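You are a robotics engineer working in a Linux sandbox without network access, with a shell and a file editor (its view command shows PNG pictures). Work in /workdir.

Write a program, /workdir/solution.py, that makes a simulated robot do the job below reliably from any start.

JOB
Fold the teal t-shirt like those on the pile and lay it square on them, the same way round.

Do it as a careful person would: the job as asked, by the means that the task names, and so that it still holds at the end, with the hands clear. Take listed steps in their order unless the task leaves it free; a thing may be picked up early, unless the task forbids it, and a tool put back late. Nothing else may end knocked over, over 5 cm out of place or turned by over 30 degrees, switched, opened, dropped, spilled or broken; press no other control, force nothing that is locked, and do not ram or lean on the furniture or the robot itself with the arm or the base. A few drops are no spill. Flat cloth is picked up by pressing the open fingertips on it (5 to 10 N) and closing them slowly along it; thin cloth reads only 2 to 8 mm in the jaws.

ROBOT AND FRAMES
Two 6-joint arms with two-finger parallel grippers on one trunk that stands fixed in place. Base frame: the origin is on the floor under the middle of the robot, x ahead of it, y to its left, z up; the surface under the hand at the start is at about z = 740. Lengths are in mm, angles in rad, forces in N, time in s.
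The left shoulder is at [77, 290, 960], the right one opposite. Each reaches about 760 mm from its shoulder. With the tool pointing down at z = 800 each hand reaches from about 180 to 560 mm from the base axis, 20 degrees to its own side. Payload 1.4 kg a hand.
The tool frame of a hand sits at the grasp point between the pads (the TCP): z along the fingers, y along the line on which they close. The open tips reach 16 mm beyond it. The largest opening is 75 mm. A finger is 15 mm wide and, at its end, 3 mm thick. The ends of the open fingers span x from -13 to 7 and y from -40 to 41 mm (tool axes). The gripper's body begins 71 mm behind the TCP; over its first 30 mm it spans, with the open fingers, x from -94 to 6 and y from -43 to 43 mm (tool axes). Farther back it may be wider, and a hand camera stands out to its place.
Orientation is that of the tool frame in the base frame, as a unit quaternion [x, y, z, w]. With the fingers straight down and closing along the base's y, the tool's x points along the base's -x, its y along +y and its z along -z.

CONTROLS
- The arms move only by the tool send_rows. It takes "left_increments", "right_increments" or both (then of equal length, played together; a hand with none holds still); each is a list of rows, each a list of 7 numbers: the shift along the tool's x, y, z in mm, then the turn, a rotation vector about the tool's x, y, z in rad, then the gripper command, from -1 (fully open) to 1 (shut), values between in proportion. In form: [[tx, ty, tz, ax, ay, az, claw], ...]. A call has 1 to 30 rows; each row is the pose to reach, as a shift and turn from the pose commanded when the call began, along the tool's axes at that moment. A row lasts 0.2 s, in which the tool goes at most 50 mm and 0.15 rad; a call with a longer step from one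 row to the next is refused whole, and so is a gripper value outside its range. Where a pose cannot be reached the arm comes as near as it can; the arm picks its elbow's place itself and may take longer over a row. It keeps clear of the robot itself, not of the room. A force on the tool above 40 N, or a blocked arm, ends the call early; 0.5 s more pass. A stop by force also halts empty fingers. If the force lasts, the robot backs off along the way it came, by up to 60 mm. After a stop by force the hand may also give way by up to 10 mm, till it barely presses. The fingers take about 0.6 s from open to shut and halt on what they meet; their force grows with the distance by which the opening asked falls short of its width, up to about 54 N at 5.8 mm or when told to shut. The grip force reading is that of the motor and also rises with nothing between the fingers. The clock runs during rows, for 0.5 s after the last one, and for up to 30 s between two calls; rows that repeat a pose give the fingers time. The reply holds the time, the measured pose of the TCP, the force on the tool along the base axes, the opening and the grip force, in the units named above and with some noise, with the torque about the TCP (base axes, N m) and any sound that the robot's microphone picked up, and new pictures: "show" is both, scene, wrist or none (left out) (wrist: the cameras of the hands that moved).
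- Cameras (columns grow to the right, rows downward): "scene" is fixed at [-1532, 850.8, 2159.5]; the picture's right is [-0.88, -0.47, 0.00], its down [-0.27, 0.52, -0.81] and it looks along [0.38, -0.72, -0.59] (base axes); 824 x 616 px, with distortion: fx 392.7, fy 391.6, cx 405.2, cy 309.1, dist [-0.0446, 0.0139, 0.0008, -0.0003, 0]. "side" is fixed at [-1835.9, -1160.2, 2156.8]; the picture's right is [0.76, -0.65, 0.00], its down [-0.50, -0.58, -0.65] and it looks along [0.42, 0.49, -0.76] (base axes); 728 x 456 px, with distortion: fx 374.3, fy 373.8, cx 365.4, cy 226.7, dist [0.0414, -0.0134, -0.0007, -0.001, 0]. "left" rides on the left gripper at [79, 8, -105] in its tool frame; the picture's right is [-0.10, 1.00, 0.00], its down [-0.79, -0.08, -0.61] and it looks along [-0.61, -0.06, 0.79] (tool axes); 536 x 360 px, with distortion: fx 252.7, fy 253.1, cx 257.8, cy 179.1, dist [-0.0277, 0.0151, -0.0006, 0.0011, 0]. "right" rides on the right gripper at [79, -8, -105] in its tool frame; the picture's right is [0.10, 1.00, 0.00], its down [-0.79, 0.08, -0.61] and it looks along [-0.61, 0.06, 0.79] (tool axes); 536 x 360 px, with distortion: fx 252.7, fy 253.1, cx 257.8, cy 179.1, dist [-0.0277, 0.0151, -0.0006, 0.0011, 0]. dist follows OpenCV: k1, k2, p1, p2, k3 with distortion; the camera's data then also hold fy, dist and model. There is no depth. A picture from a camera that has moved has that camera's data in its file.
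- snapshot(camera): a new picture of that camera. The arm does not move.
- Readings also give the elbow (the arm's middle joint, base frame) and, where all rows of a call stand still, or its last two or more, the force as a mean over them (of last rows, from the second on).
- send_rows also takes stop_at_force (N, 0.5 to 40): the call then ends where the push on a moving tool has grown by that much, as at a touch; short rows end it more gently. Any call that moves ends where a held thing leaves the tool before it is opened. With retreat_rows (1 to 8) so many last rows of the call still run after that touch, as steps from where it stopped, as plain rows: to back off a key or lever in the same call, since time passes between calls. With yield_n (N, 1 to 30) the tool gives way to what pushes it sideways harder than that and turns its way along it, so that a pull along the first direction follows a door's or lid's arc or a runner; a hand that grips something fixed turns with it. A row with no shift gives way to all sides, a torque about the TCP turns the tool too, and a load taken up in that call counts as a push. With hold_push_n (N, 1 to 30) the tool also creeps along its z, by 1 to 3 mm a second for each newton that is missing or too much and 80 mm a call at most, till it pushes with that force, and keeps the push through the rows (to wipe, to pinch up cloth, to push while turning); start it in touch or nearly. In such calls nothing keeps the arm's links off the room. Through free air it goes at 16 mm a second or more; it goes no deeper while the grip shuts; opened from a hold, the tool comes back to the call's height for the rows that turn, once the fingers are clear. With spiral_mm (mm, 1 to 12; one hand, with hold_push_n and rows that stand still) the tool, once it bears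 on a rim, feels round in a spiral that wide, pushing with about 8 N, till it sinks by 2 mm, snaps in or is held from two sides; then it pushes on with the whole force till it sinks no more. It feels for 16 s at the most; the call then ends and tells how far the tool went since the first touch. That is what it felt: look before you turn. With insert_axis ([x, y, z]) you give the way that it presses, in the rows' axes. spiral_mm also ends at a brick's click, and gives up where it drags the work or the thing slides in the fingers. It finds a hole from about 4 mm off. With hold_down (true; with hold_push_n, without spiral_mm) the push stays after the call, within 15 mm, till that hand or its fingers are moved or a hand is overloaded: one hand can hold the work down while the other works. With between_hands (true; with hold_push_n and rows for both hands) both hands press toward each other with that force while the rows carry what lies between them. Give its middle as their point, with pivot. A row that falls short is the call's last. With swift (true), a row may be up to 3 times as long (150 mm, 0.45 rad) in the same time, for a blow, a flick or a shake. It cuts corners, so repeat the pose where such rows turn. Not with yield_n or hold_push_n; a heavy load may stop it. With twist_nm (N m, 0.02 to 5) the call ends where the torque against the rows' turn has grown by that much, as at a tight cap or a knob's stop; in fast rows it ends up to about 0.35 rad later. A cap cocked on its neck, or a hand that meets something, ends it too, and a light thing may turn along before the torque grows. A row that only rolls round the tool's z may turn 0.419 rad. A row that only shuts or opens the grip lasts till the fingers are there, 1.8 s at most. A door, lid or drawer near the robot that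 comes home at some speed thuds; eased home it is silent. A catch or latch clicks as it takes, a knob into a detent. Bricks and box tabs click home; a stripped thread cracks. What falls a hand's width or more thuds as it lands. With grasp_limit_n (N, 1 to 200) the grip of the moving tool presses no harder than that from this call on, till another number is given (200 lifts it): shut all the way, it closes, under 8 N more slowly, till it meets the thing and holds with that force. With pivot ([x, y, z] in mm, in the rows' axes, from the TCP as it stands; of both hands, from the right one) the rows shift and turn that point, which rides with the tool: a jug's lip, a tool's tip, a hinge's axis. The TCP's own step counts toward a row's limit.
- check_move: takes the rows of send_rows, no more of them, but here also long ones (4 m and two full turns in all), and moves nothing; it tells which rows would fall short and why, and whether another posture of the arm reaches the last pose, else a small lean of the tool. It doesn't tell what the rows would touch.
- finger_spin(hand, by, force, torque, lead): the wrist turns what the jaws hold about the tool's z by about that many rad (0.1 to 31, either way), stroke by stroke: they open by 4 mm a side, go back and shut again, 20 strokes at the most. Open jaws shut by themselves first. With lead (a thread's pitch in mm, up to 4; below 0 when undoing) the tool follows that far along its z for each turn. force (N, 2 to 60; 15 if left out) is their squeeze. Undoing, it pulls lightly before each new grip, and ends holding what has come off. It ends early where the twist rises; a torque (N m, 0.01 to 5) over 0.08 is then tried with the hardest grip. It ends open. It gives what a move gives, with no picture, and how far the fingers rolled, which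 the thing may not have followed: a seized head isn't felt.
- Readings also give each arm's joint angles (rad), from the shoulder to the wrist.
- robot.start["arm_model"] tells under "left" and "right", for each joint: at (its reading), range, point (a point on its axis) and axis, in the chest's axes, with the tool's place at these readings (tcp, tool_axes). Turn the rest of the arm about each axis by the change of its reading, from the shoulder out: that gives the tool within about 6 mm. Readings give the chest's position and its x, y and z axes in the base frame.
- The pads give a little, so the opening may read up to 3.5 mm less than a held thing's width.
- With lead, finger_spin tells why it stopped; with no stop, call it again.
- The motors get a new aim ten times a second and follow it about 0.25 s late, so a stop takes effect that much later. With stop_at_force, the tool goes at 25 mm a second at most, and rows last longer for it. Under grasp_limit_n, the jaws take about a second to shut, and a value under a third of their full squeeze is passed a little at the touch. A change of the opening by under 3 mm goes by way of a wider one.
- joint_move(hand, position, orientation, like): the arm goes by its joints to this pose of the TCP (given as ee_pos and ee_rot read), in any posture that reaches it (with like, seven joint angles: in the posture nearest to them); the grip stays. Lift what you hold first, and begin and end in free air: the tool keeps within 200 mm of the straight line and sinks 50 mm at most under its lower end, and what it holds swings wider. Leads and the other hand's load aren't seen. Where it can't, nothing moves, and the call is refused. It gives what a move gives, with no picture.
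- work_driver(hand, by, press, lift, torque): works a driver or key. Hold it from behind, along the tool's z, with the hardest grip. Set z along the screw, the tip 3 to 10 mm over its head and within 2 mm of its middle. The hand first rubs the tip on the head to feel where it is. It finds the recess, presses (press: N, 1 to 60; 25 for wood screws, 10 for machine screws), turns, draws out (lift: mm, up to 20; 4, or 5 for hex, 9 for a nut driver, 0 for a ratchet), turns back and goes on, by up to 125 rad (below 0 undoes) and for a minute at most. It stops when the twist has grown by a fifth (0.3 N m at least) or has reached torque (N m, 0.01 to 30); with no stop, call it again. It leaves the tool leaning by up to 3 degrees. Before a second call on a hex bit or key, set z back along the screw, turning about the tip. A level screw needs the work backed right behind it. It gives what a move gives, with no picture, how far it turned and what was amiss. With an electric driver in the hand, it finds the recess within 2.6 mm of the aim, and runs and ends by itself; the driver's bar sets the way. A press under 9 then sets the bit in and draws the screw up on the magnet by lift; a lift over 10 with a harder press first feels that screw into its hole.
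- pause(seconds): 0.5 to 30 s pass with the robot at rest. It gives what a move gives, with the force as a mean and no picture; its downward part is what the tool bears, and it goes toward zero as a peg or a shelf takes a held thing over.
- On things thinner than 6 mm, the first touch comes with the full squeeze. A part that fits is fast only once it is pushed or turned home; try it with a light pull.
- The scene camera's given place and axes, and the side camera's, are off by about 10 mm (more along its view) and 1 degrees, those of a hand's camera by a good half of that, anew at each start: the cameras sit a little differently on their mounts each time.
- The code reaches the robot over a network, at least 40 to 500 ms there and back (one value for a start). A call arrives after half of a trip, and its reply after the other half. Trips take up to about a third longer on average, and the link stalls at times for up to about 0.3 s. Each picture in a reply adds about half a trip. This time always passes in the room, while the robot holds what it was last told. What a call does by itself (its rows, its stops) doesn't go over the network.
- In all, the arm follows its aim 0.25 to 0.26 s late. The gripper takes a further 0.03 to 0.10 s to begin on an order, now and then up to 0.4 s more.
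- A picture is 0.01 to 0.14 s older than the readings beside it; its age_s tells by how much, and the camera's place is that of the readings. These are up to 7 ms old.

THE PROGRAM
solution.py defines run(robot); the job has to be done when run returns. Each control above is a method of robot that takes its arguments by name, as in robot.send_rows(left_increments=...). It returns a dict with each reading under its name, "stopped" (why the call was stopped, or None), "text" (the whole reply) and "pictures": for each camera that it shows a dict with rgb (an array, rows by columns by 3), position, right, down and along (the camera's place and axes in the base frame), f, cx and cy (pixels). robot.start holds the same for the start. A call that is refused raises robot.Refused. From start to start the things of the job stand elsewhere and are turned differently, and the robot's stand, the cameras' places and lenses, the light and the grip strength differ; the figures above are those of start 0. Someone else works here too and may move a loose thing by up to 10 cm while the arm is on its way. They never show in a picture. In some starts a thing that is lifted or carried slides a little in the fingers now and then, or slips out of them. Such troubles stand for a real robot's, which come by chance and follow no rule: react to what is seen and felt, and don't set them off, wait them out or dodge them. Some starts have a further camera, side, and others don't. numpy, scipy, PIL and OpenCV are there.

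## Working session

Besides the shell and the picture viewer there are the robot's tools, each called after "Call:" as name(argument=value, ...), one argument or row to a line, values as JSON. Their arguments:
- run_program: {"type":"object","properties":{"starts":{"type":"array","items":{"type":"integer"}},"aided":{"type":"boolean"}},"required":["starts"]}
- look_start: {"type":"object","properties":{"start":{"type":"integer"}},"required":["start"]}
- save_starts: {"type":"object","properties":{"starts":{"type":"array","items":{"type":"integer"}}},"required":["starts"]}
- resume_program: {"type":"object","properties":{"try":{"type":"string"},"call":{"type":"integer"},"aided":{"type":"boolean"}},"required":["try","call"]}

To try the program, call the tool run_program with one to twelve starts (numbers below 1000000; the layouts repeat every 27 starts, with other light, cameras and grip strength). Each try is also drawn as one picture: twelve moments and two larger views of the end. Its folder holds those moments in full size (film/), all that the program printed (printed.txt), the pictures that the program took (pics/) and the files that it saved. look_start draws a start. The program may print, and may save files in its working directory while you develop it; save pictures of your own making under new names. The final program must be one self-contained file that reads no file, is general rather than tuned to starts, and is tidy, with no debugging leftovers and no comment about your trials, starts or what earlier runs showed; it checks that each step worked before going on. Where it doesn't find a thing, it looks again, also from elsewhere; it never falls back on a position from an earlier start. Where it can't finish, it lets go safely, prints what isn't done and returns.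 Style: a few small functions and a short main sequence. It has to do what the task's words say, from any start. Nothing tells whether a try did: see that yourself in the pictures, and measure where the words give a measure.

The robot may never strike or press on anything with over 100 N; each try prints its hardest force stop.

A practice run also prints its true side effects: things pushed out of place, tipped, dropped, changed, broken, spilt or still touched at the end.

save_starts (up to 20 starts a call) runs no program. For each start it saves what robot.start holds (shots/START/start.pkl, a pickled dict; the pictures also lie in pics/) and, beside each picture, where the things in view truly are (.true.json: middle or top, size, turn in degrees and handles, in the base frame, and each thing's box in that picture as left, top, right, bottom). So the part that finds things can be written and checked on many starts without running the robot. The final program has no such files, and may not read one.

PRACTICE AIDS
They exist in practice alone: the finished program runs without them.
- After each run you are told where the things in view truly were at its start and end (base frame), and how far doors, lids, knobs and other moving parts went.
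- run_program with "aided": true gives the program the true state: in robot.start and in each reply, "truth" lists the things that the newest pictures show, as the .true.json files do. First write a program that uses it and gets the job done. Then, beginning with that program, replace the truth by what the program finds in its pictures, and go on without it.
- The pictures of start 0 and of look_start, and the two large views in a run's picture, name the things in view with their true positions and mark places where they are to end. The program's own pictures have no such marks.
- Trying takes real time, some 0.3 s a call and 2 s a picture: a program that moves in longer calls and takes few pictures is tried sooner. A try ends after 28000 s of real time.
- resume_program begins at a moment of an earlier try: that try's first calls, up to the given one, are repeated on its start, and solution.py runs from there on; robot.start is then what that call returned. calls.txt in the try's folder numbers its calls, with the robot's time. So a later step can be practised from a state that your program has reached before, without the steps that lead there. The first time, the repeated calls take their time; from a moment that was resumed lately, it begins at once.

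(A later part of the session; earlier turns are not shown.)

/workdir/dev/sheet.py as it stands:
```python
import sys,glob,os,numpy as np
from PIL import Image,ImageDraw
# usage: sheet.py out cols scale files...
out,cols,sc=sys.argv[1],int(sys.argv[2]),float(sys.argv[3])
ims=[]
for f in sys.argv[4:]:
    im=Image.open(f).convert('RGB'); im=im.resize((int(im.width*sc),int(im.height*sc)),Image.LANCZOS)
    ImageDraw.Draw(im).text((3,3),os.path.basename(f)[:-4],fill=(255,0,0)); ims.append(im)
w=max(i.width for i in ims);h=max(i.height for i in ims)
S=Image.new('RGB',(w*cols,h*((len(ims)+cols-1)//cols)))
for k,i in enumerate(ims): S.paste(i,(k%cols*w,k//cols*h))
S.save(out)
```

```bash
cd /workdir && cat src/f_stack.py; cat dev/mk.sh; cat dev/u0.py; cat dev/t14.py; ls dev
```

```text
def bring_near(arms, shirt, hand, pile):
    """Slides the folded shirt to where the hand on the pile's side reaches across it."""
    goal = Frame(np.clip(pile.x, 345, 390), hand.sign * 60, 0)
    for _ in range(3):
        way = goal.at(0, 0) - shirt.middle.at(0, 0)
        if np.linalg.norm(way) < 30:
            return shirt
        spot, yaw = shirt.middle.at(-40, 0, 12), shirt.frame.yaw
        shirt = slide(arms, shirt, {hand: [hand.reaching(tip, pointing(yaw), 60, heading(yaw - 90))
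                                           for tip in (spot, spot + 1.08 * way)]})
    raise Trouble("the folded shirt did not slide")


def lay_on_pile(arms, shirt, hand, pile):
    """Takes the side of the folded shirt that is farther from the pile, turns the shirt over like a
    page and draws it up onto the pile. Its other side stays down, so that no flap falls open."""
    middle, half = shirt.middle, shirt.width / 2
    ahead = np.interp(middle.x, [345, 400], [10, 20])

    def at(frame, onward, height, lean, gap=0.0):
        return hand.reaching(frame.at(0, hand.sign * onward, height),
                             tilted(frame.yaw, ahead, -hand.sign * lean), gap, heading(frame.yaw), 0.8)

    edge, tall, end = at(middle, -half, 0, -5), shirt.width + 8, half - 42
    arms.move({hand: [raised(edge, 130, 65)], arms.other(hand): [stand_by(arms.other(hand))]})
    take_edge(arms, shirt, {hand: (edge, heading(middle.yaw + hand.sign * 90))}, 65, 25, 10)
    arms.move({hand: [at(middle, 28 - half, 25, -5)]}, step=20)
    check_grips(arms, [hand])
    arms.move({hand: [at(middle, 45 - half, 90, 0), at(middle, 65 - half, 150, 0), at(middle, 80 - half, tall, 5),
                      at(middle, 110 - half, tall, 10), at(pile, -190, tall - 25, 15), at(pile, -140, 160, 20)]},
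              step=28, look=True)
    check_grips(arms, [hand])
    hand.taken_at = None
    arms.move({hand: [at(pile, -70, 160, 20), at(pile, -20, 145, 25), at(pile, end - 20, PILE_TOP + 50, 25),
                      at(pile, end, PILE_TOP + 18, 25)]}, step=20)
    arms.move({hand: [raised(hand.pose, 2, 30)]}, rows=3)
    arms.move({hand: [at(pile, end + 25, PILE_TOP + 42, 25, 30), at(pile, end + 25, PILE_TOP + 100, 10, 30)]}, step=14)
    return pile


def check_stack(arms, hand, pile):
    """Sees to it that nothing hangs over the pile and that the print lies uppermost in its middle."""
    view = arms.move({hand: [over_pile(hand, pile)]}, rest=2, look=True)[0]
    rim = edge_points(view, PILE_TOP + 8, lambda p: np.median(outside(pile.local(p), FOLDED)) < 60)
    rgb, camera = view.picture["rgb"], hand.camera(view)
    pale = np.argwhere((cloth_mask(rgb) == 0) & (rgb.min(2) > 1.2 * np.median(rgb[cloth_mask(rgb) > 0, 1])))
    marks = pile.local(on_level(camera, rays(camera, pale[::2, ::-1]), PILE_TOP + 25))
    marks = marks[outside(marks, FOLDED) < -20]
    if len(rim) < 40 or np.percentile(outside(pile.local(rim), FOLDED), 90) > 35:
        raise Trouble("the shirt hangs over the pile's edge")
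    if len(marks) < 60 or abs(marks[:, 1].mean()) > 30:
        raise Trouble("the print does not lie uppermost in the middle of the pile")


def stack(arms, shirt):
    """Turns the folded shirt print up and lays it on the pile."""
    hand, pile = find_pile(arms, shirt)
    return hand, lay_on_pile(arms, bring_near(arms, shirt, hand, pile), hand, pile)


def attempt(arms, step, shirt):
    """Does a step; where it fails, lets go, finds the shirt again and repeats it."""
    for _ in range(3):
        try:
            return step(arms, shirt)
        except Trouble as trouble:
            print(f"Trying again: {trouble}.")
            let_go(arms)
            shirt = locate(arms, shirt)
    return step(arms, shirt)


def run(robot):
    arms = Arms(robot)
    undone = "the shirt is not folded and not on the pile"
    try:
        shirt = survey(arms)
        for step in (draw_out, fold_side, fold_side, fold_in_half):
            shirt = attempt(arms, step, shirt)
        undone = "the shirt is folded but does not lie square on the pile"
        check_stack(arms, *attempt(arms, stack, shirt))
    except (Trouble, robot.Refused) as trouble:
        let_go(arms)
        print(f"Not done: {undone} ({trouble}).")
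#!/bin/bash
cd /workdir; cat src/[a-f]_*.py dev/harness.py dev/hooks.py "$@" > solution.py; python3 -m py_compile solution.py; date
def begin(robot, path):
    arms, d = resume(robot, path)
    s = d['shirt']; shirt = Shirt(Frame(*s[0]), *s[1:])
    return arms, locate(arms, shirt)
def snap(arms, name, hand=None):
    hand = hand or arms.left
    r = arms.robot.snapshot(camera=hand.side); NSHOT[0] += 1
    cv2.imwrite(f's{NSHOT[0]:02d}_{name}.png', r['pictures'][hand.side]['rgb'][::-1, ::-1, ::-1][110:])
OBS = Pose(np.array([390, 160, 890.]), pointing(-55, 58), OPEN)
_stack=stack
def stack(arms, shirt):
    if not os.path.exists('mark_pack.pkl'): mark(arms,'pack',shirt=[tuple(shirt.frame),*shirt[1:]])
    return _stack(arms,shirt)
def stand_by(hand): return Pose(np.array([400, 230, 900.]), pointing(-85, 58), OPEN)
_mv=Arms.move
def move2(self, routes, *a, **k):
    r=_mv(self, routes, *a, **k)
    if sys._getframe(1).f_code.co_name=='lay_on_pile' and self.right.gap==0 and self.right.pose.tip[2]>800: snap(self,'carry')
    return r
move2.__code__=move2.__code__.replace(co_name='move_')
Arms.move=move2
_check=check_stack
def check_stack(arms,hand,pile):
    try: _check(arms,hand,pile)
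    finally: snap(arms,'end')
all0.png
all10.png
all20.png
base.py
brief.sh
c2.py
cal.pkl
cal2.pkl
caltest.py
dry.py
e1.py
e2.py
ends.py
geo.py
geo2.py
geo3.py
harness.py
hooks.py
kin.py
list.py
m1.py
m2.py
m3.py
m4.py
mk.sh
old_e_fold.py
old_f_stack.py
pnp.py
prof.py
reach.py
reach2.py
s.png
sheet.py
sweep.pkl
sweep.py
t.png
t1.py
t10.py
t11.py
t12.py
t13.py
t14.py
t2.py
t3.py
t4.py
t5.py
t6.py
t7.py
t8.py
t9.py
top.py
u0.py
u1.py
u2.py
u3.py
u4.py
u5.py
vis.py
x1.py
x2.py
x3.py
```

```bash
cd /workdir && cat dev/harness.py dev/hooks.py; cat dev/ends.py; ls runs/030_start5 runs/030_start5/* | head -80; cat runs/030_start5/log.txt | cut -c1-220 | head -90
```

```text
import pickle, time, os
np.set_printoptions(precision=1, suppress=True, linewidth=200)
def log(*a):
    with open('log.txt', 'a') as f: print(*a, file=f)
class Spy:
    def __init__(s, robot, n=0): s.r, s.n, s.start, s.last, s.Refused = robot, n, robot.start, robot.start, getattr(robot, 'Refused', KeyError)
    def __getattr__(s, k):
        def f(**kw):
            t = time.time(); r = getattr(s.r, k)(**kw); s.n += 1
            if 'clock' in r: s.last = r
            extra = [l for l in r['text'].split('\n') if not l.startswith(('left_', 'right_', 'chest', 'clock')) and 'joints allow' not in l]
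            log(f"[{s.n}] {k} t={r.get('clock')} real {time.time()-t:.0f}", *[f"{h[0]}:{r[h+'_ee_pos']} F{r[h+'_wrist_force']} w{r[h+'_gripper_width']}" for h in ('left', 'right') if h + '_increments' in kw and 'clock' in r], *extra)
            return r
        return f
def measured(arms, hand): return hand.pose_at(hand.read_joints(arms.reply))
Arms.measured = measured
def state(arms, tag=''):
    log('   ', tag, *[f"{h.side[0]} aim {h.pose.tip} err {arms.measured(h).tip - h.pose.tip} rot {np.degrees(turn_between(h.pose.axes, arms.measured(h).axes))}" for h in arms.hands])
def truth(arms):
    for t in arms.robot.last.get('truth', []):
        if t['name'] == 'teal t-shirt': log('    truth', {k: v for k, v in t.items() if k not in ('box', 'name')})
def mark(arms, name, **kw):
    pickle.dump(dict(hands=[dict(h.__dict__, taken_at=None) for h in arms.hands], n=arms.robot.n, **{k: tuple(v) if isinstance(v, Frame) else v for k, v in kw.items()}), open(f'mark_{name}.pkl', 'wb'))
    log('MARK', name, 'call', arms.robot.n)
def resume(robot, path):
    d = pickle.load(open(path, 'rb')); arms = Arms.__new__(Arms)
    arms.robot, arms.reply = Spy(robot, d['n']), robot.start
    arms.hands = arms.left, arms.right = Hand.__new__(Hand), Hand.__new__(Hand)
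    for h, v in zip(arms.hands, d['hands']): h.__dict__.update(v)
    for h in arms.hands:
        arms.reply = arms.robot.joint_move(hand=h.side, position=h.sent[0].tolist(), orientation=Rotation.from_matrix(h.sent[1]).as_quat().tolist())
    state(arms, 'resumed')
    return arms, d
NSHOT = [0]
def keep(views, name):
    for v in views:
        NSHOT[0] += 1
        pickle.dump((tuple(v.hand.camera(v)), v.picture['rgb'], v.hand.side), open(f'v{NSHOT[0]:02d}_{name}_{v.hand.side[0]}.pkl', 'wb'))
        cv2.imwrite(f'v{NSHOT[0]:02d}_{name}_{v.hand.side[0]}.png', v.picture['rgb'][..., ::-1])
    return views
def which(robot):
    """development only: tells the practice starts of one layout apart"""
    import glob
    key = int(robot.start['pictures']['left']['rgb'][::7, ::7].astype(int).sum()); best = []
    for f in glob.glob('/workdir/shots/*/start.pkl'):
        a = pickle.load(open(f, 'rb'))['pictures']['left']['rgb']
        best.append((np.abs(a.astype(int) - robot.start['pictures']['left']['rgb']).mean(), int(f.split('/')[-2])))
    log('start is', min(best)); return min(best)[1]

_run = globals().get('run')
def print(*a, **k):
    import builtins
    builtins.print(*a, **k)
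    if 'file' not in k: log('!', *a)
def main(robot): _run(Spy(robot))
def run(robot):
    import traceback
    try: main(robot)
    except Exception: log(traceback.format_exc()[-1500:])
def bones(hand, joints):
    tcp, axes, p, _ = hand.forward(joints)
    chain = [p[1], p[2], p[3], p[4], p[5], tcp - 85 * axes[:, 2] - 45 * axes[:, 0], tcp]
    pts = [a + t * (b - a) for a, b in zip(chain, chain[1:]) for t in np.linspace(0, 1, 12)]
    return np.array(pts)
def apart(L, jl, R, jr):
    d = np.linalg.norm(bones(L, jl)[:, None] - bones(R, jr), axis=2); i, j = np.unravel_index(d.argmin(), d.shape)
    return round(d.min()), round(i / 12, 1), round(j / 12, 1)
import sys
def brief(x):
    if isinstance(x, dict): return {getattr(k, 'side', k)[0]: brief(v) for k, v in x.items()}
    if isinstance(x, Frame): return str(np.array(x))
    if isinstance(x, Hand): return x.side
    if isinstance(x, tuple): return [brief(v) for v in x]
    if isinstance(x, np.ndarray): return str(x) if x.size < 7 else 'miss' + str(np.percentile(x, [50, 90, 100]))
    return round(float(x), 1) if isinstance(x, (float, np.floating)) else x
def traced(name):
    f = globals()[name]
    def g(*a, **k):
        log('>', name)
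        try: r = f(*a, **k)
        except Trouble as t: log('<!', name, t); raise
        finally:
            if name in ('locate', 'survey', 'check_stack'): truth(a[0])
        log('<', name, brief(r))
        return r
    globals()[name] = g
def caller():
    f = sys._getframe(2)
    while f.f_code.co_name in ('move', 'move_', 'overview', 'g', 'seen'): f = f.f_back
    return f.f_code.co_name
_fitted = fitted
def fitted(*a, **k):
    r = _fitted(*a, **k)
    if caller() != 'fit_pile': log('    fit', caller(), brief(r))
    return r
_views, _move = Arms.views, Arms.move
Arms.views = lambda self, hands: keep(_views(self, hands), caller())
def move_(self, routes, *a, **k):
    try: return _move(self, routes, *a, **k)
    finally:
        a = apart(self.left, self.left.joints, self.right, self.right.joints)
        log('      ', caller(), *[f"{h.side[0]} aim {h.pose.tip} err {self.measured(h).tip - h.pose.tip}" for h in routes], *[f"POSTURE {h.side} {np.round(h.read_joints(self.reply), 2).tolist()} {np.round(h.joints, 2).tolist()}" for h in routes if np.abs(h.read_joints(self.reply) - h.joints).max() > 0.15], *(['apart', a[0], float(a[1]), float(a[2])] if a[0] < 170 else []))
Arms.move = move_
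for n in ('survey', 'locate', 'find_pile', 'press', 'take_edge', 'draw_out', 'fold_side', 'fold_in_half', 'slide', 'lay_on_pile', 'check_stack', 'let_go'): traced(n)
# measures of the end state: ends.py runs/0xx_start*
import sys,re,numpy as np,glob,json
for r in sys.argv[1:]:
    k=int(r.split('start')[1])%27; L=open(r+'/log.txt').read()
    T=[t for f in glob.glob(f'/workdir/shots/{k}/**/*.true.json',recursive=True) for j in [json.load(open(f))] for t in (j if isinstance(j,list) else j.get('things',[])) if t['name'].startswith('folded')]
    p=max(T,key=lambda t:t['centre'][2]); a=np.radians(p['yaw']+90); A=np.array([[np.cos(a),np.sin(a)],[-np.sin(a),np.cos(a)]])
    m=re.findall(r"truth (\{.*\})",L); w=re.findall(r"< locate \['\[(.*?)\]', \[\], ([\d.]+), ([\d.]+)",L)
    if not m or 'check_stack' not in L: print(r[5:],'-'); continue
    t=eval(m[-1]); c=(np.array(t['corners'])[:,:2]-p['centre'][:2])@A.T; z=np.array(t['corners'])[:,2]; o=np.argsort(np.arctan2(c[:,1],c[:,0])); c,z=c[o],z[o]
    d=c[1]+c[2]-c[0]-c[3]; e=c[2]+c[3]-c[0]-c[1]
    print(r[5:],'pileyaw',p['yaw']+90,'w',w[-1][1],'ctr',(A@(np.array(t['centre'][:2])-p['centre'][:2])).round(),t['centre'][2],'corners',*[f'({x:.0f},{y:.0f},{h-802:.0f})' for (x,y),h in zip(c,z)],'yaw %.0f/%.0f'%(np.degrees(np.arctan2(d[1],d[0])),np.degrees(np.arctan2(-e[0],e[1]))),'top',t['top_z']-802)
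runs/030_start5/calls.txt
runs/030_start5/film.png
runs/030_start5/log.txt
runs/030_start5/printed.txt
runs/030_start5/solution.py
runs/030_start5/v01_survey_l.pkl
runs/030_start5/v01_survey_l.png
runs/030_start5/v02_survey_r.pkl
runs/030_start5/v02_survey_r.png
runs/030_start5/v03_survey_l.pkl
runs/030_start5/v03_survey_l.png
runs/030_start5/v04_survey_r.pkl
runs/030_start5/v04_survey_r.png
runs/030_start5/v05_survey_l.pkl
runs/030_start5/v05_survey_l.png
runs/030_start5/v06_survey_r.pkl
runs/030_start5/v06_survey_r.png
runs/030_start5/v07_locate_l.pkl
runs/030_start5/v07_locate_l.png
runs/030_start5/v08_locate_r.pkl
runs/030_start5/v08_locate_r.png
runs/030_start5/v09_take_edge_l.pkl
runs/030_start5/v09_take_edge_l.png
runs/030_start5/v10_locate_l.pkl
runs/030_start5/v10_locate_l.png
runs/030_start5/v11_locate_r.pkl
runs/030_start5/v11_locate_r.png
runs/030_start5/v12_take_edge_l.pkl
runs/030_start5/v12_take_edge_l.png
runs/030_start5/v13_locate_l.pkl
runs/030_start5/v13_locate_l.png
runs/030_start5/v14_locate_r.pkl
runs/030_start5/v14_locate_r.png
runs/030_start5/v15_take_edge_l.pkl
runs/030_start5/v15_take_edge_l.png
runs/030_start5/v16_locate_l.pkl
runs/030_start5/v16_locate_l.png
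runs/030_start5/v17_locate_r.pkl
runs/030_start5/v17_locate_r.png
runs/030_start5/v18_take_edge_l.pkl
runs/030_start5/v18_take_edge_l.png

runs/030_start5:
calls.txt
film
film.png
log.txt
pics
printed.txt
solution.py
v01_survey_l.pkl
v01_survey_l.png
v02_survey_r.pkl
v02_survey_r.png
v03_survey_l.pkl
v03_survey_l.png
v04_survey_r.pkl
v04_survey_r.png
v05_survey_l.pkl
v05_survey_l.png
v06_survey_r.pkl
v06_survey_r.png
v07_locate_l.pkl
v07_locate_l.png
v08_locate_r.pkl
v08_locate_r.png
v09_take_edge_l.pkl
v09_take_edge_l.png
v10_locate_l.pkl
v10_locate_l.png
v11_locate_r.pkl
v11_locate_r.png
v12_take_edge_l.pkl
v12_take_edge_l.png
v13_locate_l.pkl
v13_locate_l.png
v14_locate_r.pkl
v14_locate_r.png
v15_take_edge_l.pkl
v15_take_edge_l.png
> survey
[1] send_rows t=1.8 real 6 l:[328.4, 189.0, 949.3] F[0.9, 0.0, 0.2] w75.2 r:[330.7, -111.2, 949.3] F[-2.6, -1.1, -1.1] w75.1
       survey l aim [330. 190. 935.] err [-1.6 -0.9 -1.9] r aim [ 330. -110.  935.] err [ 0.3 -1.5 -2.2]
[2] send_rows t=4.9 real 6 l:[388.8, 278.5, 948.9] F[-3.4, -0.4, -1.4] w75.2 r:[389.6, -201.6, 951.4] F[-4.0, -0.6, -1.7] w75.1
       survey l aim [390. 280. 935.] err [-1.1 -1.6 -2. ] r aim [ 390. -200.  935.] err [-1.1 -2.1  0.4]
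[3] send_rows t=8.1 real 7 l:[419.3, 313.3, 951.0] F[-2.5, -0.6, -0.5] w75.2 r:[419.0, -234.4, 947.9] F[4.1, 1.4, 0.9] w75.1
       survey l aim [420. 310. 935.] err [-0.6  0.6 -0. ] r aim [ 420. -230.  935.] err [-1.5 -1.4 -3.5]
    truth {'centre': [447.0, 59.0, 742.0], 'corners': [[214.0, -105.0, 742.0], [559.0, -195.0, 743.0], [565.0, 310.0, 743.0], [217.0, 228.0, 742.0]], 'top_z': 748.0}
< survey ['[213.8  69.3  -3.6]', [1, -1], 186.0, 0.0]
> draw_out
> slide
[4] send_rows t=20.5 real 13 l:[582.8, 179.4, 827.3] F[-4.4, 1.1, -0.5] w19.9 r:[589.8, -71.2, 855.9] F[-3.8, -1.7, 1.1] w20.1
       slide l aim [605.5 165.  830. ] err [-1.5  0.3 -1.4] r aim [590.5 -74.5 830. ] err [-3.7  0.7 -0.3]
[5] send_rows t=21.9 real 7 l:[575.5, 181.1, 757.1] F[0.1, 0.0, 0.7] w19.9 r:[587.4, -73.1, 784.9] F[0.3, -0.3, 0.9] w20.1
       slide l aim [605.5 165.  762. ] err [-8.6  1.7 -3.8] r aim [590.5 -74.5 762. ] err [-6.8 -1.5 -3.1]
> press
[6] send_rows t=23.3 real 27 l:[587.5, 178.1, 750.2] F[-0.9, -0.6, 6.1] w19.9 r:[594.7, -69.9, 770.2] F[-0.8, 0.7, 2.6] w20.1
       press l aim [605.5 165.  738. ] err [ 3.8 -1.1 15.1] r aim [590.5 -74.5 738. ] err [1.2 1.3 6.9]
[7] send_rows t=24.5 real 32 l:[588.5, 177.9, 750.0] F[-1.6, 0.2, 5.9] w19.9 r:[596.5, -69.0, 769.8] F[0.1, -0.5, 3.4] w20.1
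       press l aim [605.5 165.  738. ] err [ 5.  -1.4 15.5] r aim [590.5 -74.5 732.6] err [ 2.6  3.1 11.3]
[8] send_rows t=25.8 real 29 l:[588.8, 177.8, 749.9] F[-0.9, 1.1, 6.1] w19.9 r:[598.4, -68.1, 769.6] F[-1.1, -0.1, 4.9] w20.1
       press l aim [605.5 165.  738. ] err [ 5.4 -1.5 15.7] r aim [590.5 -74.5 728. ] err [ 4.5  3.8 15.4]
[9] send_rows t=27.0 real 31 l:[589.0, 177.8, 749.9] F[-1.6, 0.1, 6.5] w19.9 r:[599.5, -67.7, 769.4] F[-0.7, -0.4, 5.9] w20.1
       press l aim [605.5 165.  738. ] err [ 5.7 -1.6 15.8] r aim [590.5 -74.5 724.9] err [ 5.4  4.2 18. ]
< press {'l': 2.0, 'r': 15.1}
[10] send_rows t=28.3 real 38 l:[604.6, 177.3, 750.1] F[-6.1, 1.2, 4.3] w19.6 r:[616.4, -66.4, 770.3] F[-4.6, -0.8, 4.1] w19.7
       slide l aim [619.8 165.  738. ] err [ 7.8 -2.1 16.1] r aim [604.7 -74.5 724.9] err [ 8.4  5.2 18.7]
[11] send_rows t=30.0 real 33 l:[599.6, 180.0, 801.1] F[-0.8, 0.8, -0.5] w19.8 r:[612.2, -71.2, 828.8] F[0.2, -0.2, -1.1] w20.2
       slide l aim [619.8 165.  805. ] err [ 2.   0.8 -2.2] r aim [604.7 -74.5 805. ] err [ 4.4  0.7 -2.9]
> locate
[12] send_rows t=34.5 real 9 l:[406.8, 242.8, 945.0] F[3.1, -0.5, 0.8] w74.9 r:[485.6, -115.1, 950.2] F[3.6, 0.3, 0.6] w74.8
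       locate l aim [418.6 232.7 930. ] err [-1.  -0.1 -1.1] r aim [ 476.5 -121.6  930. ] err [-1.9 -0.5 -4.8]
    fit locate ['[230.7  75.2  -2.9 186.    0. ]', 'miss[ 2.  10.9 15.4]']
    truth {'centre': [467.0, 58.0, 742.0], 'corners': [[235.0, -108.0, 742.0], [582.0, -189.0, 742.0], [583.0, 305.0, 741.0], [236.0, 226.0, 742.0]], 'top_z': 747.0}
< locate ['[230.7  75.2  -2.9]', [1, -1], 186.0, 0.0]
< slide ['[230.7  75.2  -2.9]', [1, -1], 186.0, 0.0]
< draw_out ['[230.7  75.2  -2.9]', [1, -1], 186.0, 0.0]
> fold_side
[13] send_rows t=39.6 real 6 l:[304.8, -7.0, 837.2] F[-3.4, 3.2, 0.2] w44.5 r:[439.9, -406.1, 939.8] F[-2.9, 1.7, -0.2] w44.4
       fold_side r aim [ 430. -400.  920.] err [-2.6 -1.5 -0.4] l aim [310. -22. 820.] err [-2.8  1.4  1.1]
> take_edge
[14] send_rows t=41.5 real 3 l:[249.3, -64.0, 800.2] F[-2.6, 3.7, 0.6] w44.5
       take_edge l aim [251.  -78.6 784.2] err [-2.2 -0.7  1.7]
    fit edge_shift ['[ 25.4 -16.6]', 'miss[ 0.1  0.4 12.7]']
<! take_edge the cloth's edge is not under the hand
<! fold_side the cloth's edge is not under the hand
! Trying again: the cloth's edge is not under the hand.
> let_go
[15] send_rows t=43.1 real 3 l:[248.2, -63.5, 805.0] F[-0.2, 0.2, -1.4] w44.5 r:[440.1, -406.1, 939.9] F[-2.8, 1.3, -1.1] w44.4
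       let_go l aim [251.  -78.6 792.2] err [-3.2  0.5 -1.8] r aim [ 430. -400.  920.] err [-2.6 -1.5 -0.4]
[16] send_rows t=44.5 real 2 l:[249.8, -61.7, 871.3] F[1.4, -2.4, -0.9] w44.5 r:[440.3, -406.2, 940.0] F[-4.0, 1.4, -0.8] w44.4
       let_go l aim [250.5 -77.9 861.5] err [-1.1  1.2 -4.8] r aim [ 430. -400.  920.] err [-2.1 -1.6  0. ]
[17] send_rows t=47.4 real 4 l:[341.8, 198.8, 937.5] F[2.1, -0.7, 0.3] w74.9
       let_go l aim [350. 190. 920.] err [ 0.6  0.6 -2.3]
[18] send_rows t=49.8 real 4 r:[361.0, -187.1, 936.7] F[1.9, 0.5, 1.2] w75.0
       let_go r aim [ 350. -190.  920.] err [-0.1  2.  -1.8]
[19] joint_move t=50.8 real 1
[20] joint_move t=51.8 real 1
< let_go None
> locate
[21] send_rows t=56.1 real 8 l:[407.1, 251.0, 944.3] F[2.9, -2.1, -0.1] w74.9 r:[491.6, -105.6, 956.2] F[-4.1, -2.0, -1.4] w75.0
       locate l aim [419.2 241.  930. ] err [-1.2  0.8 -1.8] r aim [ 481.6 -112.6  930. ] err [-0.3 -0.3  1.3]
    fit locate ['[230.4  75.9  -4.8 186.    0. ]', 'miss[ 3.3  8.6 16.7]']
    truth {'centre': [467.0, 58.0, 742.0], 'corners': [[235.0, -108.0, 742.0], [582.0, -189.0, 742.0], [583.0, 305.0, 741.0], [236.0, 226.0, 742.0]], 'top_z': 747.0}
< locate ['[230.4  75.9  -4.8]', [1, -1], 186.0, 0.0]
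> fold_side
[22] send_rows t=61.1 real 7 l:[308.5, -9.2, 835.9] F[-1.8, 2.9, -0.7] w44.9 r:[440.6, -406.2, 939.6] F[-2.8, 1.4, -1.3] w45.1
       fold_side r aim [ 430. -400.  920.] err [-1.8 -1.7 -0.6] l aim [310.  -21.8 820. ] err [ 1.2 -1.8 -0.1]
> take_edge
[23] send_rows t=62.9 real 4 l:[241.8, -62.5, 796.7] F[-2.5, 2.8, -0.3] w44.9
       take_edge l aim [245.5 -78.4 784.2] err [-4.6  1.8 -2.2]
    fit edge_shift ['[ 30.5 -15.2]', 'miss[ 0.9  1.7 15.3]']
<! take_edge the cloth's edge is not under the hand
<! fold_side the cloth's edge is not under the hand
! Trying again: the cloth's edge is not under the hand.
> let_go
[24] send_rows t=64.5 real 3 l:[242.0, -63.6, 802.1] F[0.9, -0.4, -0.6] w44.9 r:[440.9, -406.2, 939.7] F[-2.6, 1.8, -1.3] w45.1
       let_go l aim [245.5 -78.4 792.2] err [-4.9  0.1 -4.7] r aim [ 430. -400.  920.] err [-1.4 -1.8 -0.9]
[25] send_rows t=66.0 real 1 l:[245.1, -64.6, 874.8] F[2.5, -2.3, 0.4] w44.9 r:[441.0, -406.2, 939.7] F[-2.2, 0.9, -1.7] w45.1
       let_go l aim [244.9 -77.7 861.4] err [-0.4 -2.4 -0.6] r aim [ 430. -400.  920.] err [-1.4 -1.8 -0.9]
[26] send_rows t=68.9 real 3 l:[341.6, 198.9, 937.7] F[2.3, -0.2, 0.4] w75.0
       let_go l aim [350. 190. 920.] err [ 0.7  0.8 -2.3]
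[27] send_rows t=71.3 real 5 r:[360.1, -185.9, 935.9] F[2.8, 0.1, -0.5] w75.1
       let_go r aim [ 350. -190.  920.] err [-1.1  2.9 -2.5]
[28] joint_move t=72.3 real 1
[29] joint_move t=73.3 real 1
< let_go None
> locate
[30] send_rows t=77.8 real 8 l:[410.9, 246.7, 943.4] F[1.3, -1.0, 0.2] w75.0 r:[485.4, -114.2, 955.4] F[-2.9, -1.9, -1.7] w75.1
       locate l aim [424.5 235.2 930. ] err [-3.1  2.  -2.9] r aim [ 474.8 -120.3  930. ] err [ 0.1 -1.   0.4]
```

```bash
cd /workdir && cut -c1-200 runs/030_start19/log.txt | head -120; cat runs/030_start19/printed.txt | head -30
```

```text
> survey
[1] send_rows t=1.6 real 4 l:[328.1, 190.9, 948.5] F[0.6, 0.3, 2.6] w74.8 r:[329.4, -109.0, 949.7] F[-0.7, 1.2, 1.7] w75.0
       survey l aim [330. 190. 935.] err [-1.6  0.8 -2.5] r aim [ 330. -110.  935.] err [-0.7  1.  -1.5]
[2] send_rows t=4.4 real 5 l:[388.5, 281.8, 950.4] F[-2.4, 0.1, -1.8] w74.8 r:[388.4, -201.4, 950.7] F[-2.2, -0.3, -0.1] w75.0
       survey l aim [390. 280. 935.] err [-1.5  2.  -0.8] r aim [ 390. -200.  935.] err [-1.7 -1.6 -0.4]
[3] send_rows t=7.2 real 5 l:[417.7, 313.5, 948.4] F[-2.1, -0.1, -1.9] w74.8 r:[416.3, -233.3, 946.7] F[2.1, 0.3, -0.3] w75.0
       survey l aim [420. 310. 935.] err [-2.2  1.  -2.3] r aim [ 420. -230.  935.] err [-4.  -0.6 -4. ]
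    truth {'centre': [438.0, 126.0, 742.0], 'corners': [[271.0, -106.0, 742.0], [627.0, -77.0, 743.0], [467.0, 402.0, 743.0], [165.0, 210.0, 742.0]], 'top_z': 748.0}
< survey ['[205.9  46.9  19.9]', [1, -1], 186.0, 0.0]
> draw_out
> slide
[4] send_rows t=19.4 real 12 l:[542.8, 289.2, 851.2] F[-3.8, -0.7, -1.5] w19.9 r:[602.6, 52.1, 834.8] F[-3.6, -1.4, 0.5] w20.2
       slide l aim [526.8 291.1 830. ] err [-0.1  0.2 -0.6] r aim [608.7  65.5 830. ] err [-3.4 -0.5 -3.3]
[5] send_rows t=20.9 real 5 l:[539.3, 289.2, 782.9] F[0.7, 1.1, 0.6] w19.9 r:[600.6, 50.2, 764.9] F[-0.1, 0.1, 0.7] w20.2
       slide l aim [526.8 291.1 762. ] err [-4.8  0.1 -0.8] r aim [608.7  65.5 762. ] err [-4.7 -3.4 -4.1]
> press
[6] send_rows t=22.1 real 19 l:[542.1, 288.8, 760.9] F[-0.1, -0.1, 4.0] w19.9 r:[611.5, 56.5, 761.5] F[-3.7, -2.1, 3.5] w20.2
       press l aim [526.8 291.1 738. ] err [-2.3  0.2  1.3] r aim [608.7  65.5 738. ] err [ 6.6  4.2 17.8]
[7] send_rows t=23.1 real 16 l:[542.1, 288.8, 760.5] F[-0.1, -0.4, 5.7] w19.9 r:[613.9, 58.3, 761.1] F[-5.2, -2.8, 3.6] w20.2
       press l aim [526.8 291.1 734. ] err [-2.   0.2  5.3] r aim [608.7  65.5 733.5] err [ 9.1  5.9 22.1]
[8] send_rows t=24.1 real 19 l:[542.1, 288.8, 760.5] F[-0.3, 0.0, 4.8] w19.9 r:[615.9, 59.6, 760.7] F[-4.6, -2.9, 5.1] w20.1
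       press l aim [526.8 291.1 734. ] err [-2.   0.2  5.3] r aim [608.7  65.5 729.1] err [11.   7.  25.3]
[9] send_rows t=25.1 real 19 l:[542.4, 289.0, 760.1] F[1.4, 0.3, 5.7] w19.9 r:[616.0, 59.7, 760.8] F[-4.1, -3.0, 3.8] w20.2
       press l aim [526.8 291.1 730.8] err [-1.9  0.2  7.6] r aim [608.7  65.5 729.1] err [11.   7.  25.3]
[10] send_rows t=26.1 real 20 l:[542.4, 289.0, 760.0] F[0.4, -0.5, 6.1] w19.9 r:[618.1, 61.0, 760.6] F[-3.5, -3.7, 4.7] w20.1
       press l aim [526.8 291.1 730.8] err [-1.9  0.2  7.6] r aim [608.7  65.5 724.9] err [13.5  8.5 30.1]
[11] send_rows t=27.1 real 25 l:[542.4, 289.0, 760.0] F[0.9, 0.3, 7.6] w19.9 r:[619.6, 62.1, 760.2] F[-4.0, -3.1, 4.6] w20.1
       press l aim [526.8 291.1 730.8] err [-1.9  0.2  7.6] r aim [608.7  65.5 721.6] err [15.6  9.9 34.2]
<! press the fingers did not find the table
<! slide the fingers did not find the table
<! draw_out the fingers did not find the table
! Trying again: the fingers did not find the table.
> let_go
[12] send_rows t=28.9 real 45 l:[542.5, 289.2, 763.1] F[-1.6, -0.3, 0.9] w23.7 r:[619.8, 63.3, 762.6] F[0.9, 0.5, 2.8] w24.1
       let_go l aim [526.8 291.1 738.8] err [-1.7 -0.1  2.7] r aim [608.7  65.5 729.6] err [15.3 11.4 27.3]
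[13] send_rows t=30.1 real 25 l:[547.3, 288.7, 827.5] F[1.0, 0.3, -0.1] w23.8 r:[604.7, 53.7, 801.1] F[-0.3, -0.4, -0.9] w24.2
       let_go l aim [526.8 291.1 808.8] err [ 4.  -0.2 -3.5] r aim [608.7  65.5 799.6] err [-0.1 -0.1 -5.7]
[14] send_rows t=33.1 real 4 r:[357.1, -189.9, 934.6] F[2.0, 0.7, 0.0] w75.3
       let_go r aim [ 350. -190.  920.] err [ 2.1  1.7 -3.5]
[15] send_rows t=35.4 real 5 l:[367.3, 184.5, 937.5] F[2.4, -0.6, -0.1] w74.7
       let_go l aim [350. 190. 920.] err [ 0.3 -1.  -0.1]
[16] joint_move t=36.2 real 1
[17] joint_move t=37.0 real 1
< let_go None
> locate
[18] send_rows t=41.8 real 8 l:[331.2, 269.6, 948.9] F[1.7, -0.7, 0.0] w74.7 r:[509.9, -39.6, 944.5] F[-3.8, -2.9, -2.3] w75.3
       locate l aim [315.4 272.8 930. ] err [-0.9 -1.5 -1.1] r aim [510.  -28.9 930. ] err [ 0.4 -2.2  0.6]
    fit locate ['[222.   36.9  22.9 186.    0. ]', 'miss[0.9 1.7 4.2]']
    truth {'centre': [448.0, 126.0, 742.0], 'corners': [[293.0, -112.0, 742.0], [645.0, -66.0, 741.0], [468.0, 401.0, 741.0], [173.0, 199.0, 742.0]], 'top_z': 747.0}
< locate ['[222.   36.9  22.9]', [1, -1], 186.0, 0.0]
> draw_out
< draw_out ['[222.   36.9  22.9]', [1, -1], 186.0, 0.0]
> fold_side
[19] send_rows t=47.3 real 8 l:[324.2, -49.9, 837.5] F[-1.3, 0.3, 0.0] w44.9 r:[429.5, -405.4, 935.9] F[-3.9, 0.6, -1.4] w45.0
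       fold_side r aim [ 430. -400.  920.] err [-1.7 -1.1 -0.7] l aim [310.  -35.2 820. ] err [ 0.1 -1.4  0.2]
> take_edge
[20] send_rows t=48.9 real 5 l:[319.1, -109.1, 803.1] F[-3.8, 2.6, 0.1] w44.9
       take_edge l aim [307.1 -92.8 784.2] err [-0.7 -1.1  1.8]
    fit edge_shift ['[-12.7  -3.9]', 'miss[0.1 0.4 6.4]']
[21] send_rows t=50.0 real 2 l:[301.2, -109.3, 775.8] F[-0.8, 1.9, 1.2] w44.9
       take_edge l aim [294.4 -96.7 761.2] err [-5.6  3.5 -2.5]
> press
[22] send_rows t=51.2 real 9 l:[303.4, -112.2, 759.7] F[-0.1, -0.1, 4.6] w44.9
       press l aim [294.4 -96.7 739.2] err [-3.6  0.9  2.5]
[23] send_rows t=52.2 real 17 l:[303.7, -112.1, 759.4] F[1.4, 1.7, 4.3] w44.9
       press l aim [294.4 -96.7 735.8] err [-3.7  0.7  5.9]
[24] send_rows t=53.2 real 18 l:[303.7, -112.2, 759.2] F[0.8, 0.3, 4.8] w44.9
       press l aim [294.4 -96.7 732.1] err [-2.9  1.2  8.7]
[25] send_rows t=54.2 real 19 l:[303.6, -112.6, 758.7] F[-0.9, 2.4, 6.3] w44.9
       press l aim [294.4 -96.7 728.9] err [-3.2  0.9 12. ]
< press {'l': 12.3}
[26] send_rows t=56.2 real 43 l:[303.0, -104.3, 760.9] F[2.5, -3.9, 5.4] w3.3
       take_edge l aim [285.6 -75.9 727.7] err [  4.6 -13.9  15.1]
< take_edge {'l': '[-12.7  -3.9   0. ]'}
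[27] send_rows t=58.4 real 59 l:[289.2, -71.7, 775.4] F[-0.1, -1.0, -0.1] w3.2
       fold_side l aim [284.8 -74.1 754. ] err [-5.9  7.1 -1.7]
[28] send_rows t=61.8 real 70 r:[616.7, -81.4, 880.8] F[-5.0, -2.1, -0.7] w45.0
       fold_side r aim [625.  -69.3 870. ] err [-4.2 -0.2  0. ]
> take_edge
[29] send_rows t=63.4 real 32 r:[614.5, -71.9, 794.3] F[-1.0, -1.2, 0.6] w45.0
       take_edge r aim [622.1 -56.5 787. ] err [-4.2 -4.8 -3.6]
    fit edge_shift ['[-3.6 -3.7]', 'miss[0.7 1.4 1.9]']
[30] send_rows t=64.3 real 18 r:[612.5, -75.9, 775.4] F[-0.1, 0.9, 1.3] w45.0
       take_edge r aim [618.5 -60.3 764. ] err [-2.6 -4.7  0.5]
> press
[31] send_rows t=65.7 real 26 r:[615.9, -73.9, 761.4] F[-1.7, 0.1, 2.7] w45.0 stops so far: 1, the hardest at 40 N stopped in row 3 (right hand): the force on the tool passed its limit at 40 N (the re
       press r aim [619.6 -62.9 750.5] err [0. 0. 0.]
<! press stopped in row 3 (right hand): the force on the tool passed its limit at 40 N (the readings are from after the stop); the commanded pose is now the measured one
<! take_edge stopped in row 3 (right hand): the force on the tool passed its limit at 40 N (the readings are from after the stop); the commanded pose is now the measured one
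<! fold_side stopped in row 3 (right hand): the force on the tool passed its limit at 40 N (the readings are from after the stop); the commanded pose is now the measured one
! Trying again: stopped in row 3 (right hand): the force on the tool passed its limit at 40 N (the readings are from after the stop); the commanded pose is now the measured one.
> let_go
[32] send_rows t=67.9 real 47 l:[305.0, -105.7, 762.8] F[-1.9, 3.5, -0.4] w3.2 stops so far: 1, the hardest at 40 N
       let_go l aim [288.7 -83.3 750. ] err [ 3.9 -6.9 -5. ] apart 114 2.4 1.4
[33] send_rows t=69.1 real 25 l:[300.4, -96.4, 768.3] F[-0.3, 0.9, -1.1] w23.7 r:[614.8, -74.8, 762.8] F[-0.8, 0.2, -0.9] w45.0 stops so far: 1, the hardest at 40 N
       let_go l aim [288.7 -83.3 758. ] err [-1.3  3.1 -6.9] r aim [619.6 -62.9 758.5] err [-1.4 -0.5 -6.1] apart 112 2.4 1.4
[34] send_rows t=70.3 real 19 l:[302.8, -101.4, 837.7] F[0.3, 0.4, -0.8] w23.7 r:[620.8, -71.8, 837.2] F[-0.3, -0.5, -0.5] w45.0 stops so far: 1, the hardest at 40 N
       let_go l aim [288.7 -83.3 828. ] err [ 2.4 -2.4 -7.7] r aim [619.6 -62.9 828.5] err [ 4.2  2.9 -2.9] apart 100 2.7 1.4
[35] send_rows t=72.9 real 4 l:[366.1, 183.1, 937.4] F[2.3, -0.3, 0.3] w74.4 stops so far: 1, the hardest at 40 N
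       let_go l aim [350. 190. 920.] err [-0.8 -1.3  0.2]
[36] send_rows t=75.6 real 3 r:[356.9, -192.2, 936.6] F[2.6, 0.9, 0.5] w75.1 stops so far: 1, the hardest at 40 N
       let_go r aim [ 350. -190.  920.] err [ 1.6 -0.7 -1.1]
[37] joint_move t=76.4 real 2 stops so far: 1, the hardest at 40 N
[38] joint_move t=77.2 real 1 stops so far: 1, the hardest at 40 N
< let_go None
> locate
[39] send_rows t=82.2 real 7 l:[336.7, 269.6, 949.8] F[1.1, -0.4, 0.4] w74.4 r:[530.0, -32.6, 945.6] F[-3.8, -2.1, -0.9] w75.1 stops so far: 1, the hardest at 40 N
       locate l aim [319.8 268.1 930. ] err [ 0.2  3.9 -0.3] r aim [529.6 -23.3 930. ] err [1.7 0.1 3.1]
    fit locate ['[221.1  28.   23.5 186.    0. ]', 'miss[ 2.4  7.8 14.4]']
    truth {'centre': [446.0, 118.0, 743.0], 'corners': [[296.0, -107.0, 742.0], [634.0, -74.0, 741.0], [458.0, 394.0, 743.0], [174.0, 173.0, 753.0]], 'top_z': 759.0}
< locate ['[221.1  28.   23.5]', [1, -1], 186.0, 0.0]
> fold_side
[40] send_rows t=87.8 real 4 l:[323.0, -57.8, 839.3] F[-3.4, 3.2, 0.4] w45.2 r:[427.3, -404.4, 936.6] F[-3.7, 0.9, -1.7] w44.9 stops so far: 1, the hardest at 40 N
       fold_side r aim [ 430. -400.  920.] err [-3.6  0.3 -0.2] l aim [310.  -43.1 820. ] err [-0.9 -0.9  1.8]
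> take_edge
[41] send_rows t=89.4 real 4 l:[318.0, -117.9, 804.6] F[-2.4, 3.5, 0.4] w45.2 stops so far: 1, the hardest at 40 N
       take_edge l aim [ 307.7 -100.7  784.2] err [-2.1 -1.5  2.3]
    fit edge_shift ['[-9.3  6.7]', 'miss[1.8 4.9 6.4]']
[42] send_rows t=90.3 real 4 l:[301.7, -98.6, 765.5] F[2.4, -2.9, -0.6] w45.2 stops so far: 1, the hardest at 40 N
       take_edge l aim [298.4 -94.  761.2] err [ -9.7  11.9 -12.2]
Trying again: the fingers did not find the table.
Trying again: stopped in row 3 (right hand): the force on the tool passed its limit at 40 N (the readings are from after the stop); the commanded pose is now the measured one.
Trying again: stopped in row 3 (right hand): the force on the tool passed its limit at 40 N (the readings are from after the stop); the commanded pose is now the measured one.
Trying again: the cloth is not in the fingers.
Trying again: the cloth is not in the fingers.
Trying again: the cloth is not in the fingers.
Not done: the shirt is not folded and not on the pile (the cloth is not in the fingers).
```

```bash
cd /workdir && ls runs/030_start5/pics | head -20; head -c 1200 runs/030_start5/calls.txt; echo; cat runs/030_start5/pics/*001*left*.json | head -c 1200; echo; cat dev/caltest.py | head -60; python3 dev/sheet.py dev/s.png 3 0.8 runs/030_start5/v0[1-9]*.png
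```

```text
000_left.json
000_left.png
000_right.json
000_right.png
000_scene.json
000_scene.png
000_side.json
000_side.png
001_left.json
001_left.png
001_right.json
001_right.png
002_left.json
002_left.png
002_right.json
002_right.png
003_left.json
003_left.png
003_right.json
003_right.png
1 1.8 s send_rows
2 4.9 s send_rows
3 8.1 s send_rows
4 20.5 s send_rows
5 21.9 s send_rows
6 23.3 s send_rows
7 24.5 s send_rows
8 25.8 s send_rows
9 27.0 s send_rows
10 28.3 s send_rows
11 30.0 s send_rows
12 34.5 s send_rows
13 39.6 s send_rows
14 41.5 s send_rows
15 43.1 s send_rows
16 44.5 s send_rows
17 47.4 s send_rows
18 49.8 s send_rows
19 50.8 s joint_move
20 51.8 s joint_move
21 56.1 s send_rows
22 61.1 s send_rows
23 62.9 s send_rows
24 64.5 s send_rows
25 66.0 s send_rows
26 68.9 s send_rows
27 71.3 s send_rows
28 72.3 s joint_move
29 73.3 s joint_move
30 77.8 s send_rows
31 82.7 s send_rows
32 84.7 s send_rows
33 86.3 s send_rows
34 87.7 s send_rows
35 90.5 s send_rows
36 93.1 s send_rows
37 94.1 s joint_move
38 95.1 s joint_move
39 99.4 s send_rows
40 104.4 s send_rows
41 106.3 s send_rows
42 108.0 s send_rows
43 109.4 s send_rows
44 112.2 s send_rows
45 114.7 s send_rows
46 115.7 s joint_move
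47 116.6 s joint_move

{"position": [250.3, 195.8, 1054.3], "right": [0.088, 0.9961, 0.0025], "down": [0.7945, -0.0717, 0.6031], "along": [0.601, -0.0511, -0.7977], "f": 252.7, "cx": 257.8, "cy": 179.1, "fy": 253.1, "dist": [-0.0277, 0.0151, -0.0006, 0.0011, 0], "model": "radial", "age_s": 0.048}
import pickle,glob,sys,json,time,os
exec(''.join(open(f).read() for f in sorted(glob.glob('/workdir/src/[a-d]_*.py'))))
np.set_printoptions(precision=1,suppress=True,linewidth=220)
def true_shirt(k):
    for f in glob.glob(f'/workdir/shots/{k%27}/**/*.true.json',recursive=True):
        j=json.load(open(f))
        for t in (j if isinstance(j,list) else j.get('things',[])):
            if t['name']=='teal t-shirt':
                c=np.array(t['corners'])[:,:2]; h=c[np.argsort(c[:,0])[:2]]; h=h[np.argsort(h[:,1])]; d=h[1]-h[0]
                return Frame(*h.mean(0),np.degrees(np.arctan2(-d[0],d[1])))
def load(d,most=3):
    k=int(d.split('start')[1]); st=pickle.load(open(f'/workdir/shots/{k if os.path.exists(f"/workdir/shots/{k}") else k%27}/start.pkl','rb'))
    hands=[Hand(st,'left'),Hand(st,'right')]; views={}
    for h in hands:
        p=st['pictures'][h.side]; tcp,ax=h.forward(h.joints)[:2]
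        place=ax.T@(p['position']-tcp); looks=ax.T@np.array([p['right'],p['down'],p['along']]).T; views[h]=[]
        for f in [f for f in sorted(glob.glob(f'{d}/pics/*_{h.side}.json')) if '/000_' not in f][:most]:
            p=json.load(open(f)); p['rgb']=cv2.imread(f[:-4]+'png')[...,::-1]
            A=Rotation.from_matrix(np.array([p['right'],p['down'],p['along']]).T@looks.T).as_matrix()
            j,e=h.solve(Pose(p['position']-A@place+TIP*A[:,2],A,75),h.zero,0)
            views[h].append(View(h,j,p))
    return k,hands,[v for pair in zip(*views.values()) for v in pair]
if __name__=='__main__':
  for d in sys.argv[1:]:
    k,hands,views=load(d); t=time.process_time()
    g=guess_shirt(views); shirt,miss=calibrate(hands,views,g); t=time.process_time()-t
    print(k,'guess',np.array(g)-true_shirt(k),'fit',np.array(shirt)-true_shirt(k),'miss',np.round([np.median(np.abs(outline_misses(v,shirt_sights(v,shirt,60),shirt))) for v in views],1),*[np.degrees(h.offset) for h in hands],f'{t:.1f}s')
```

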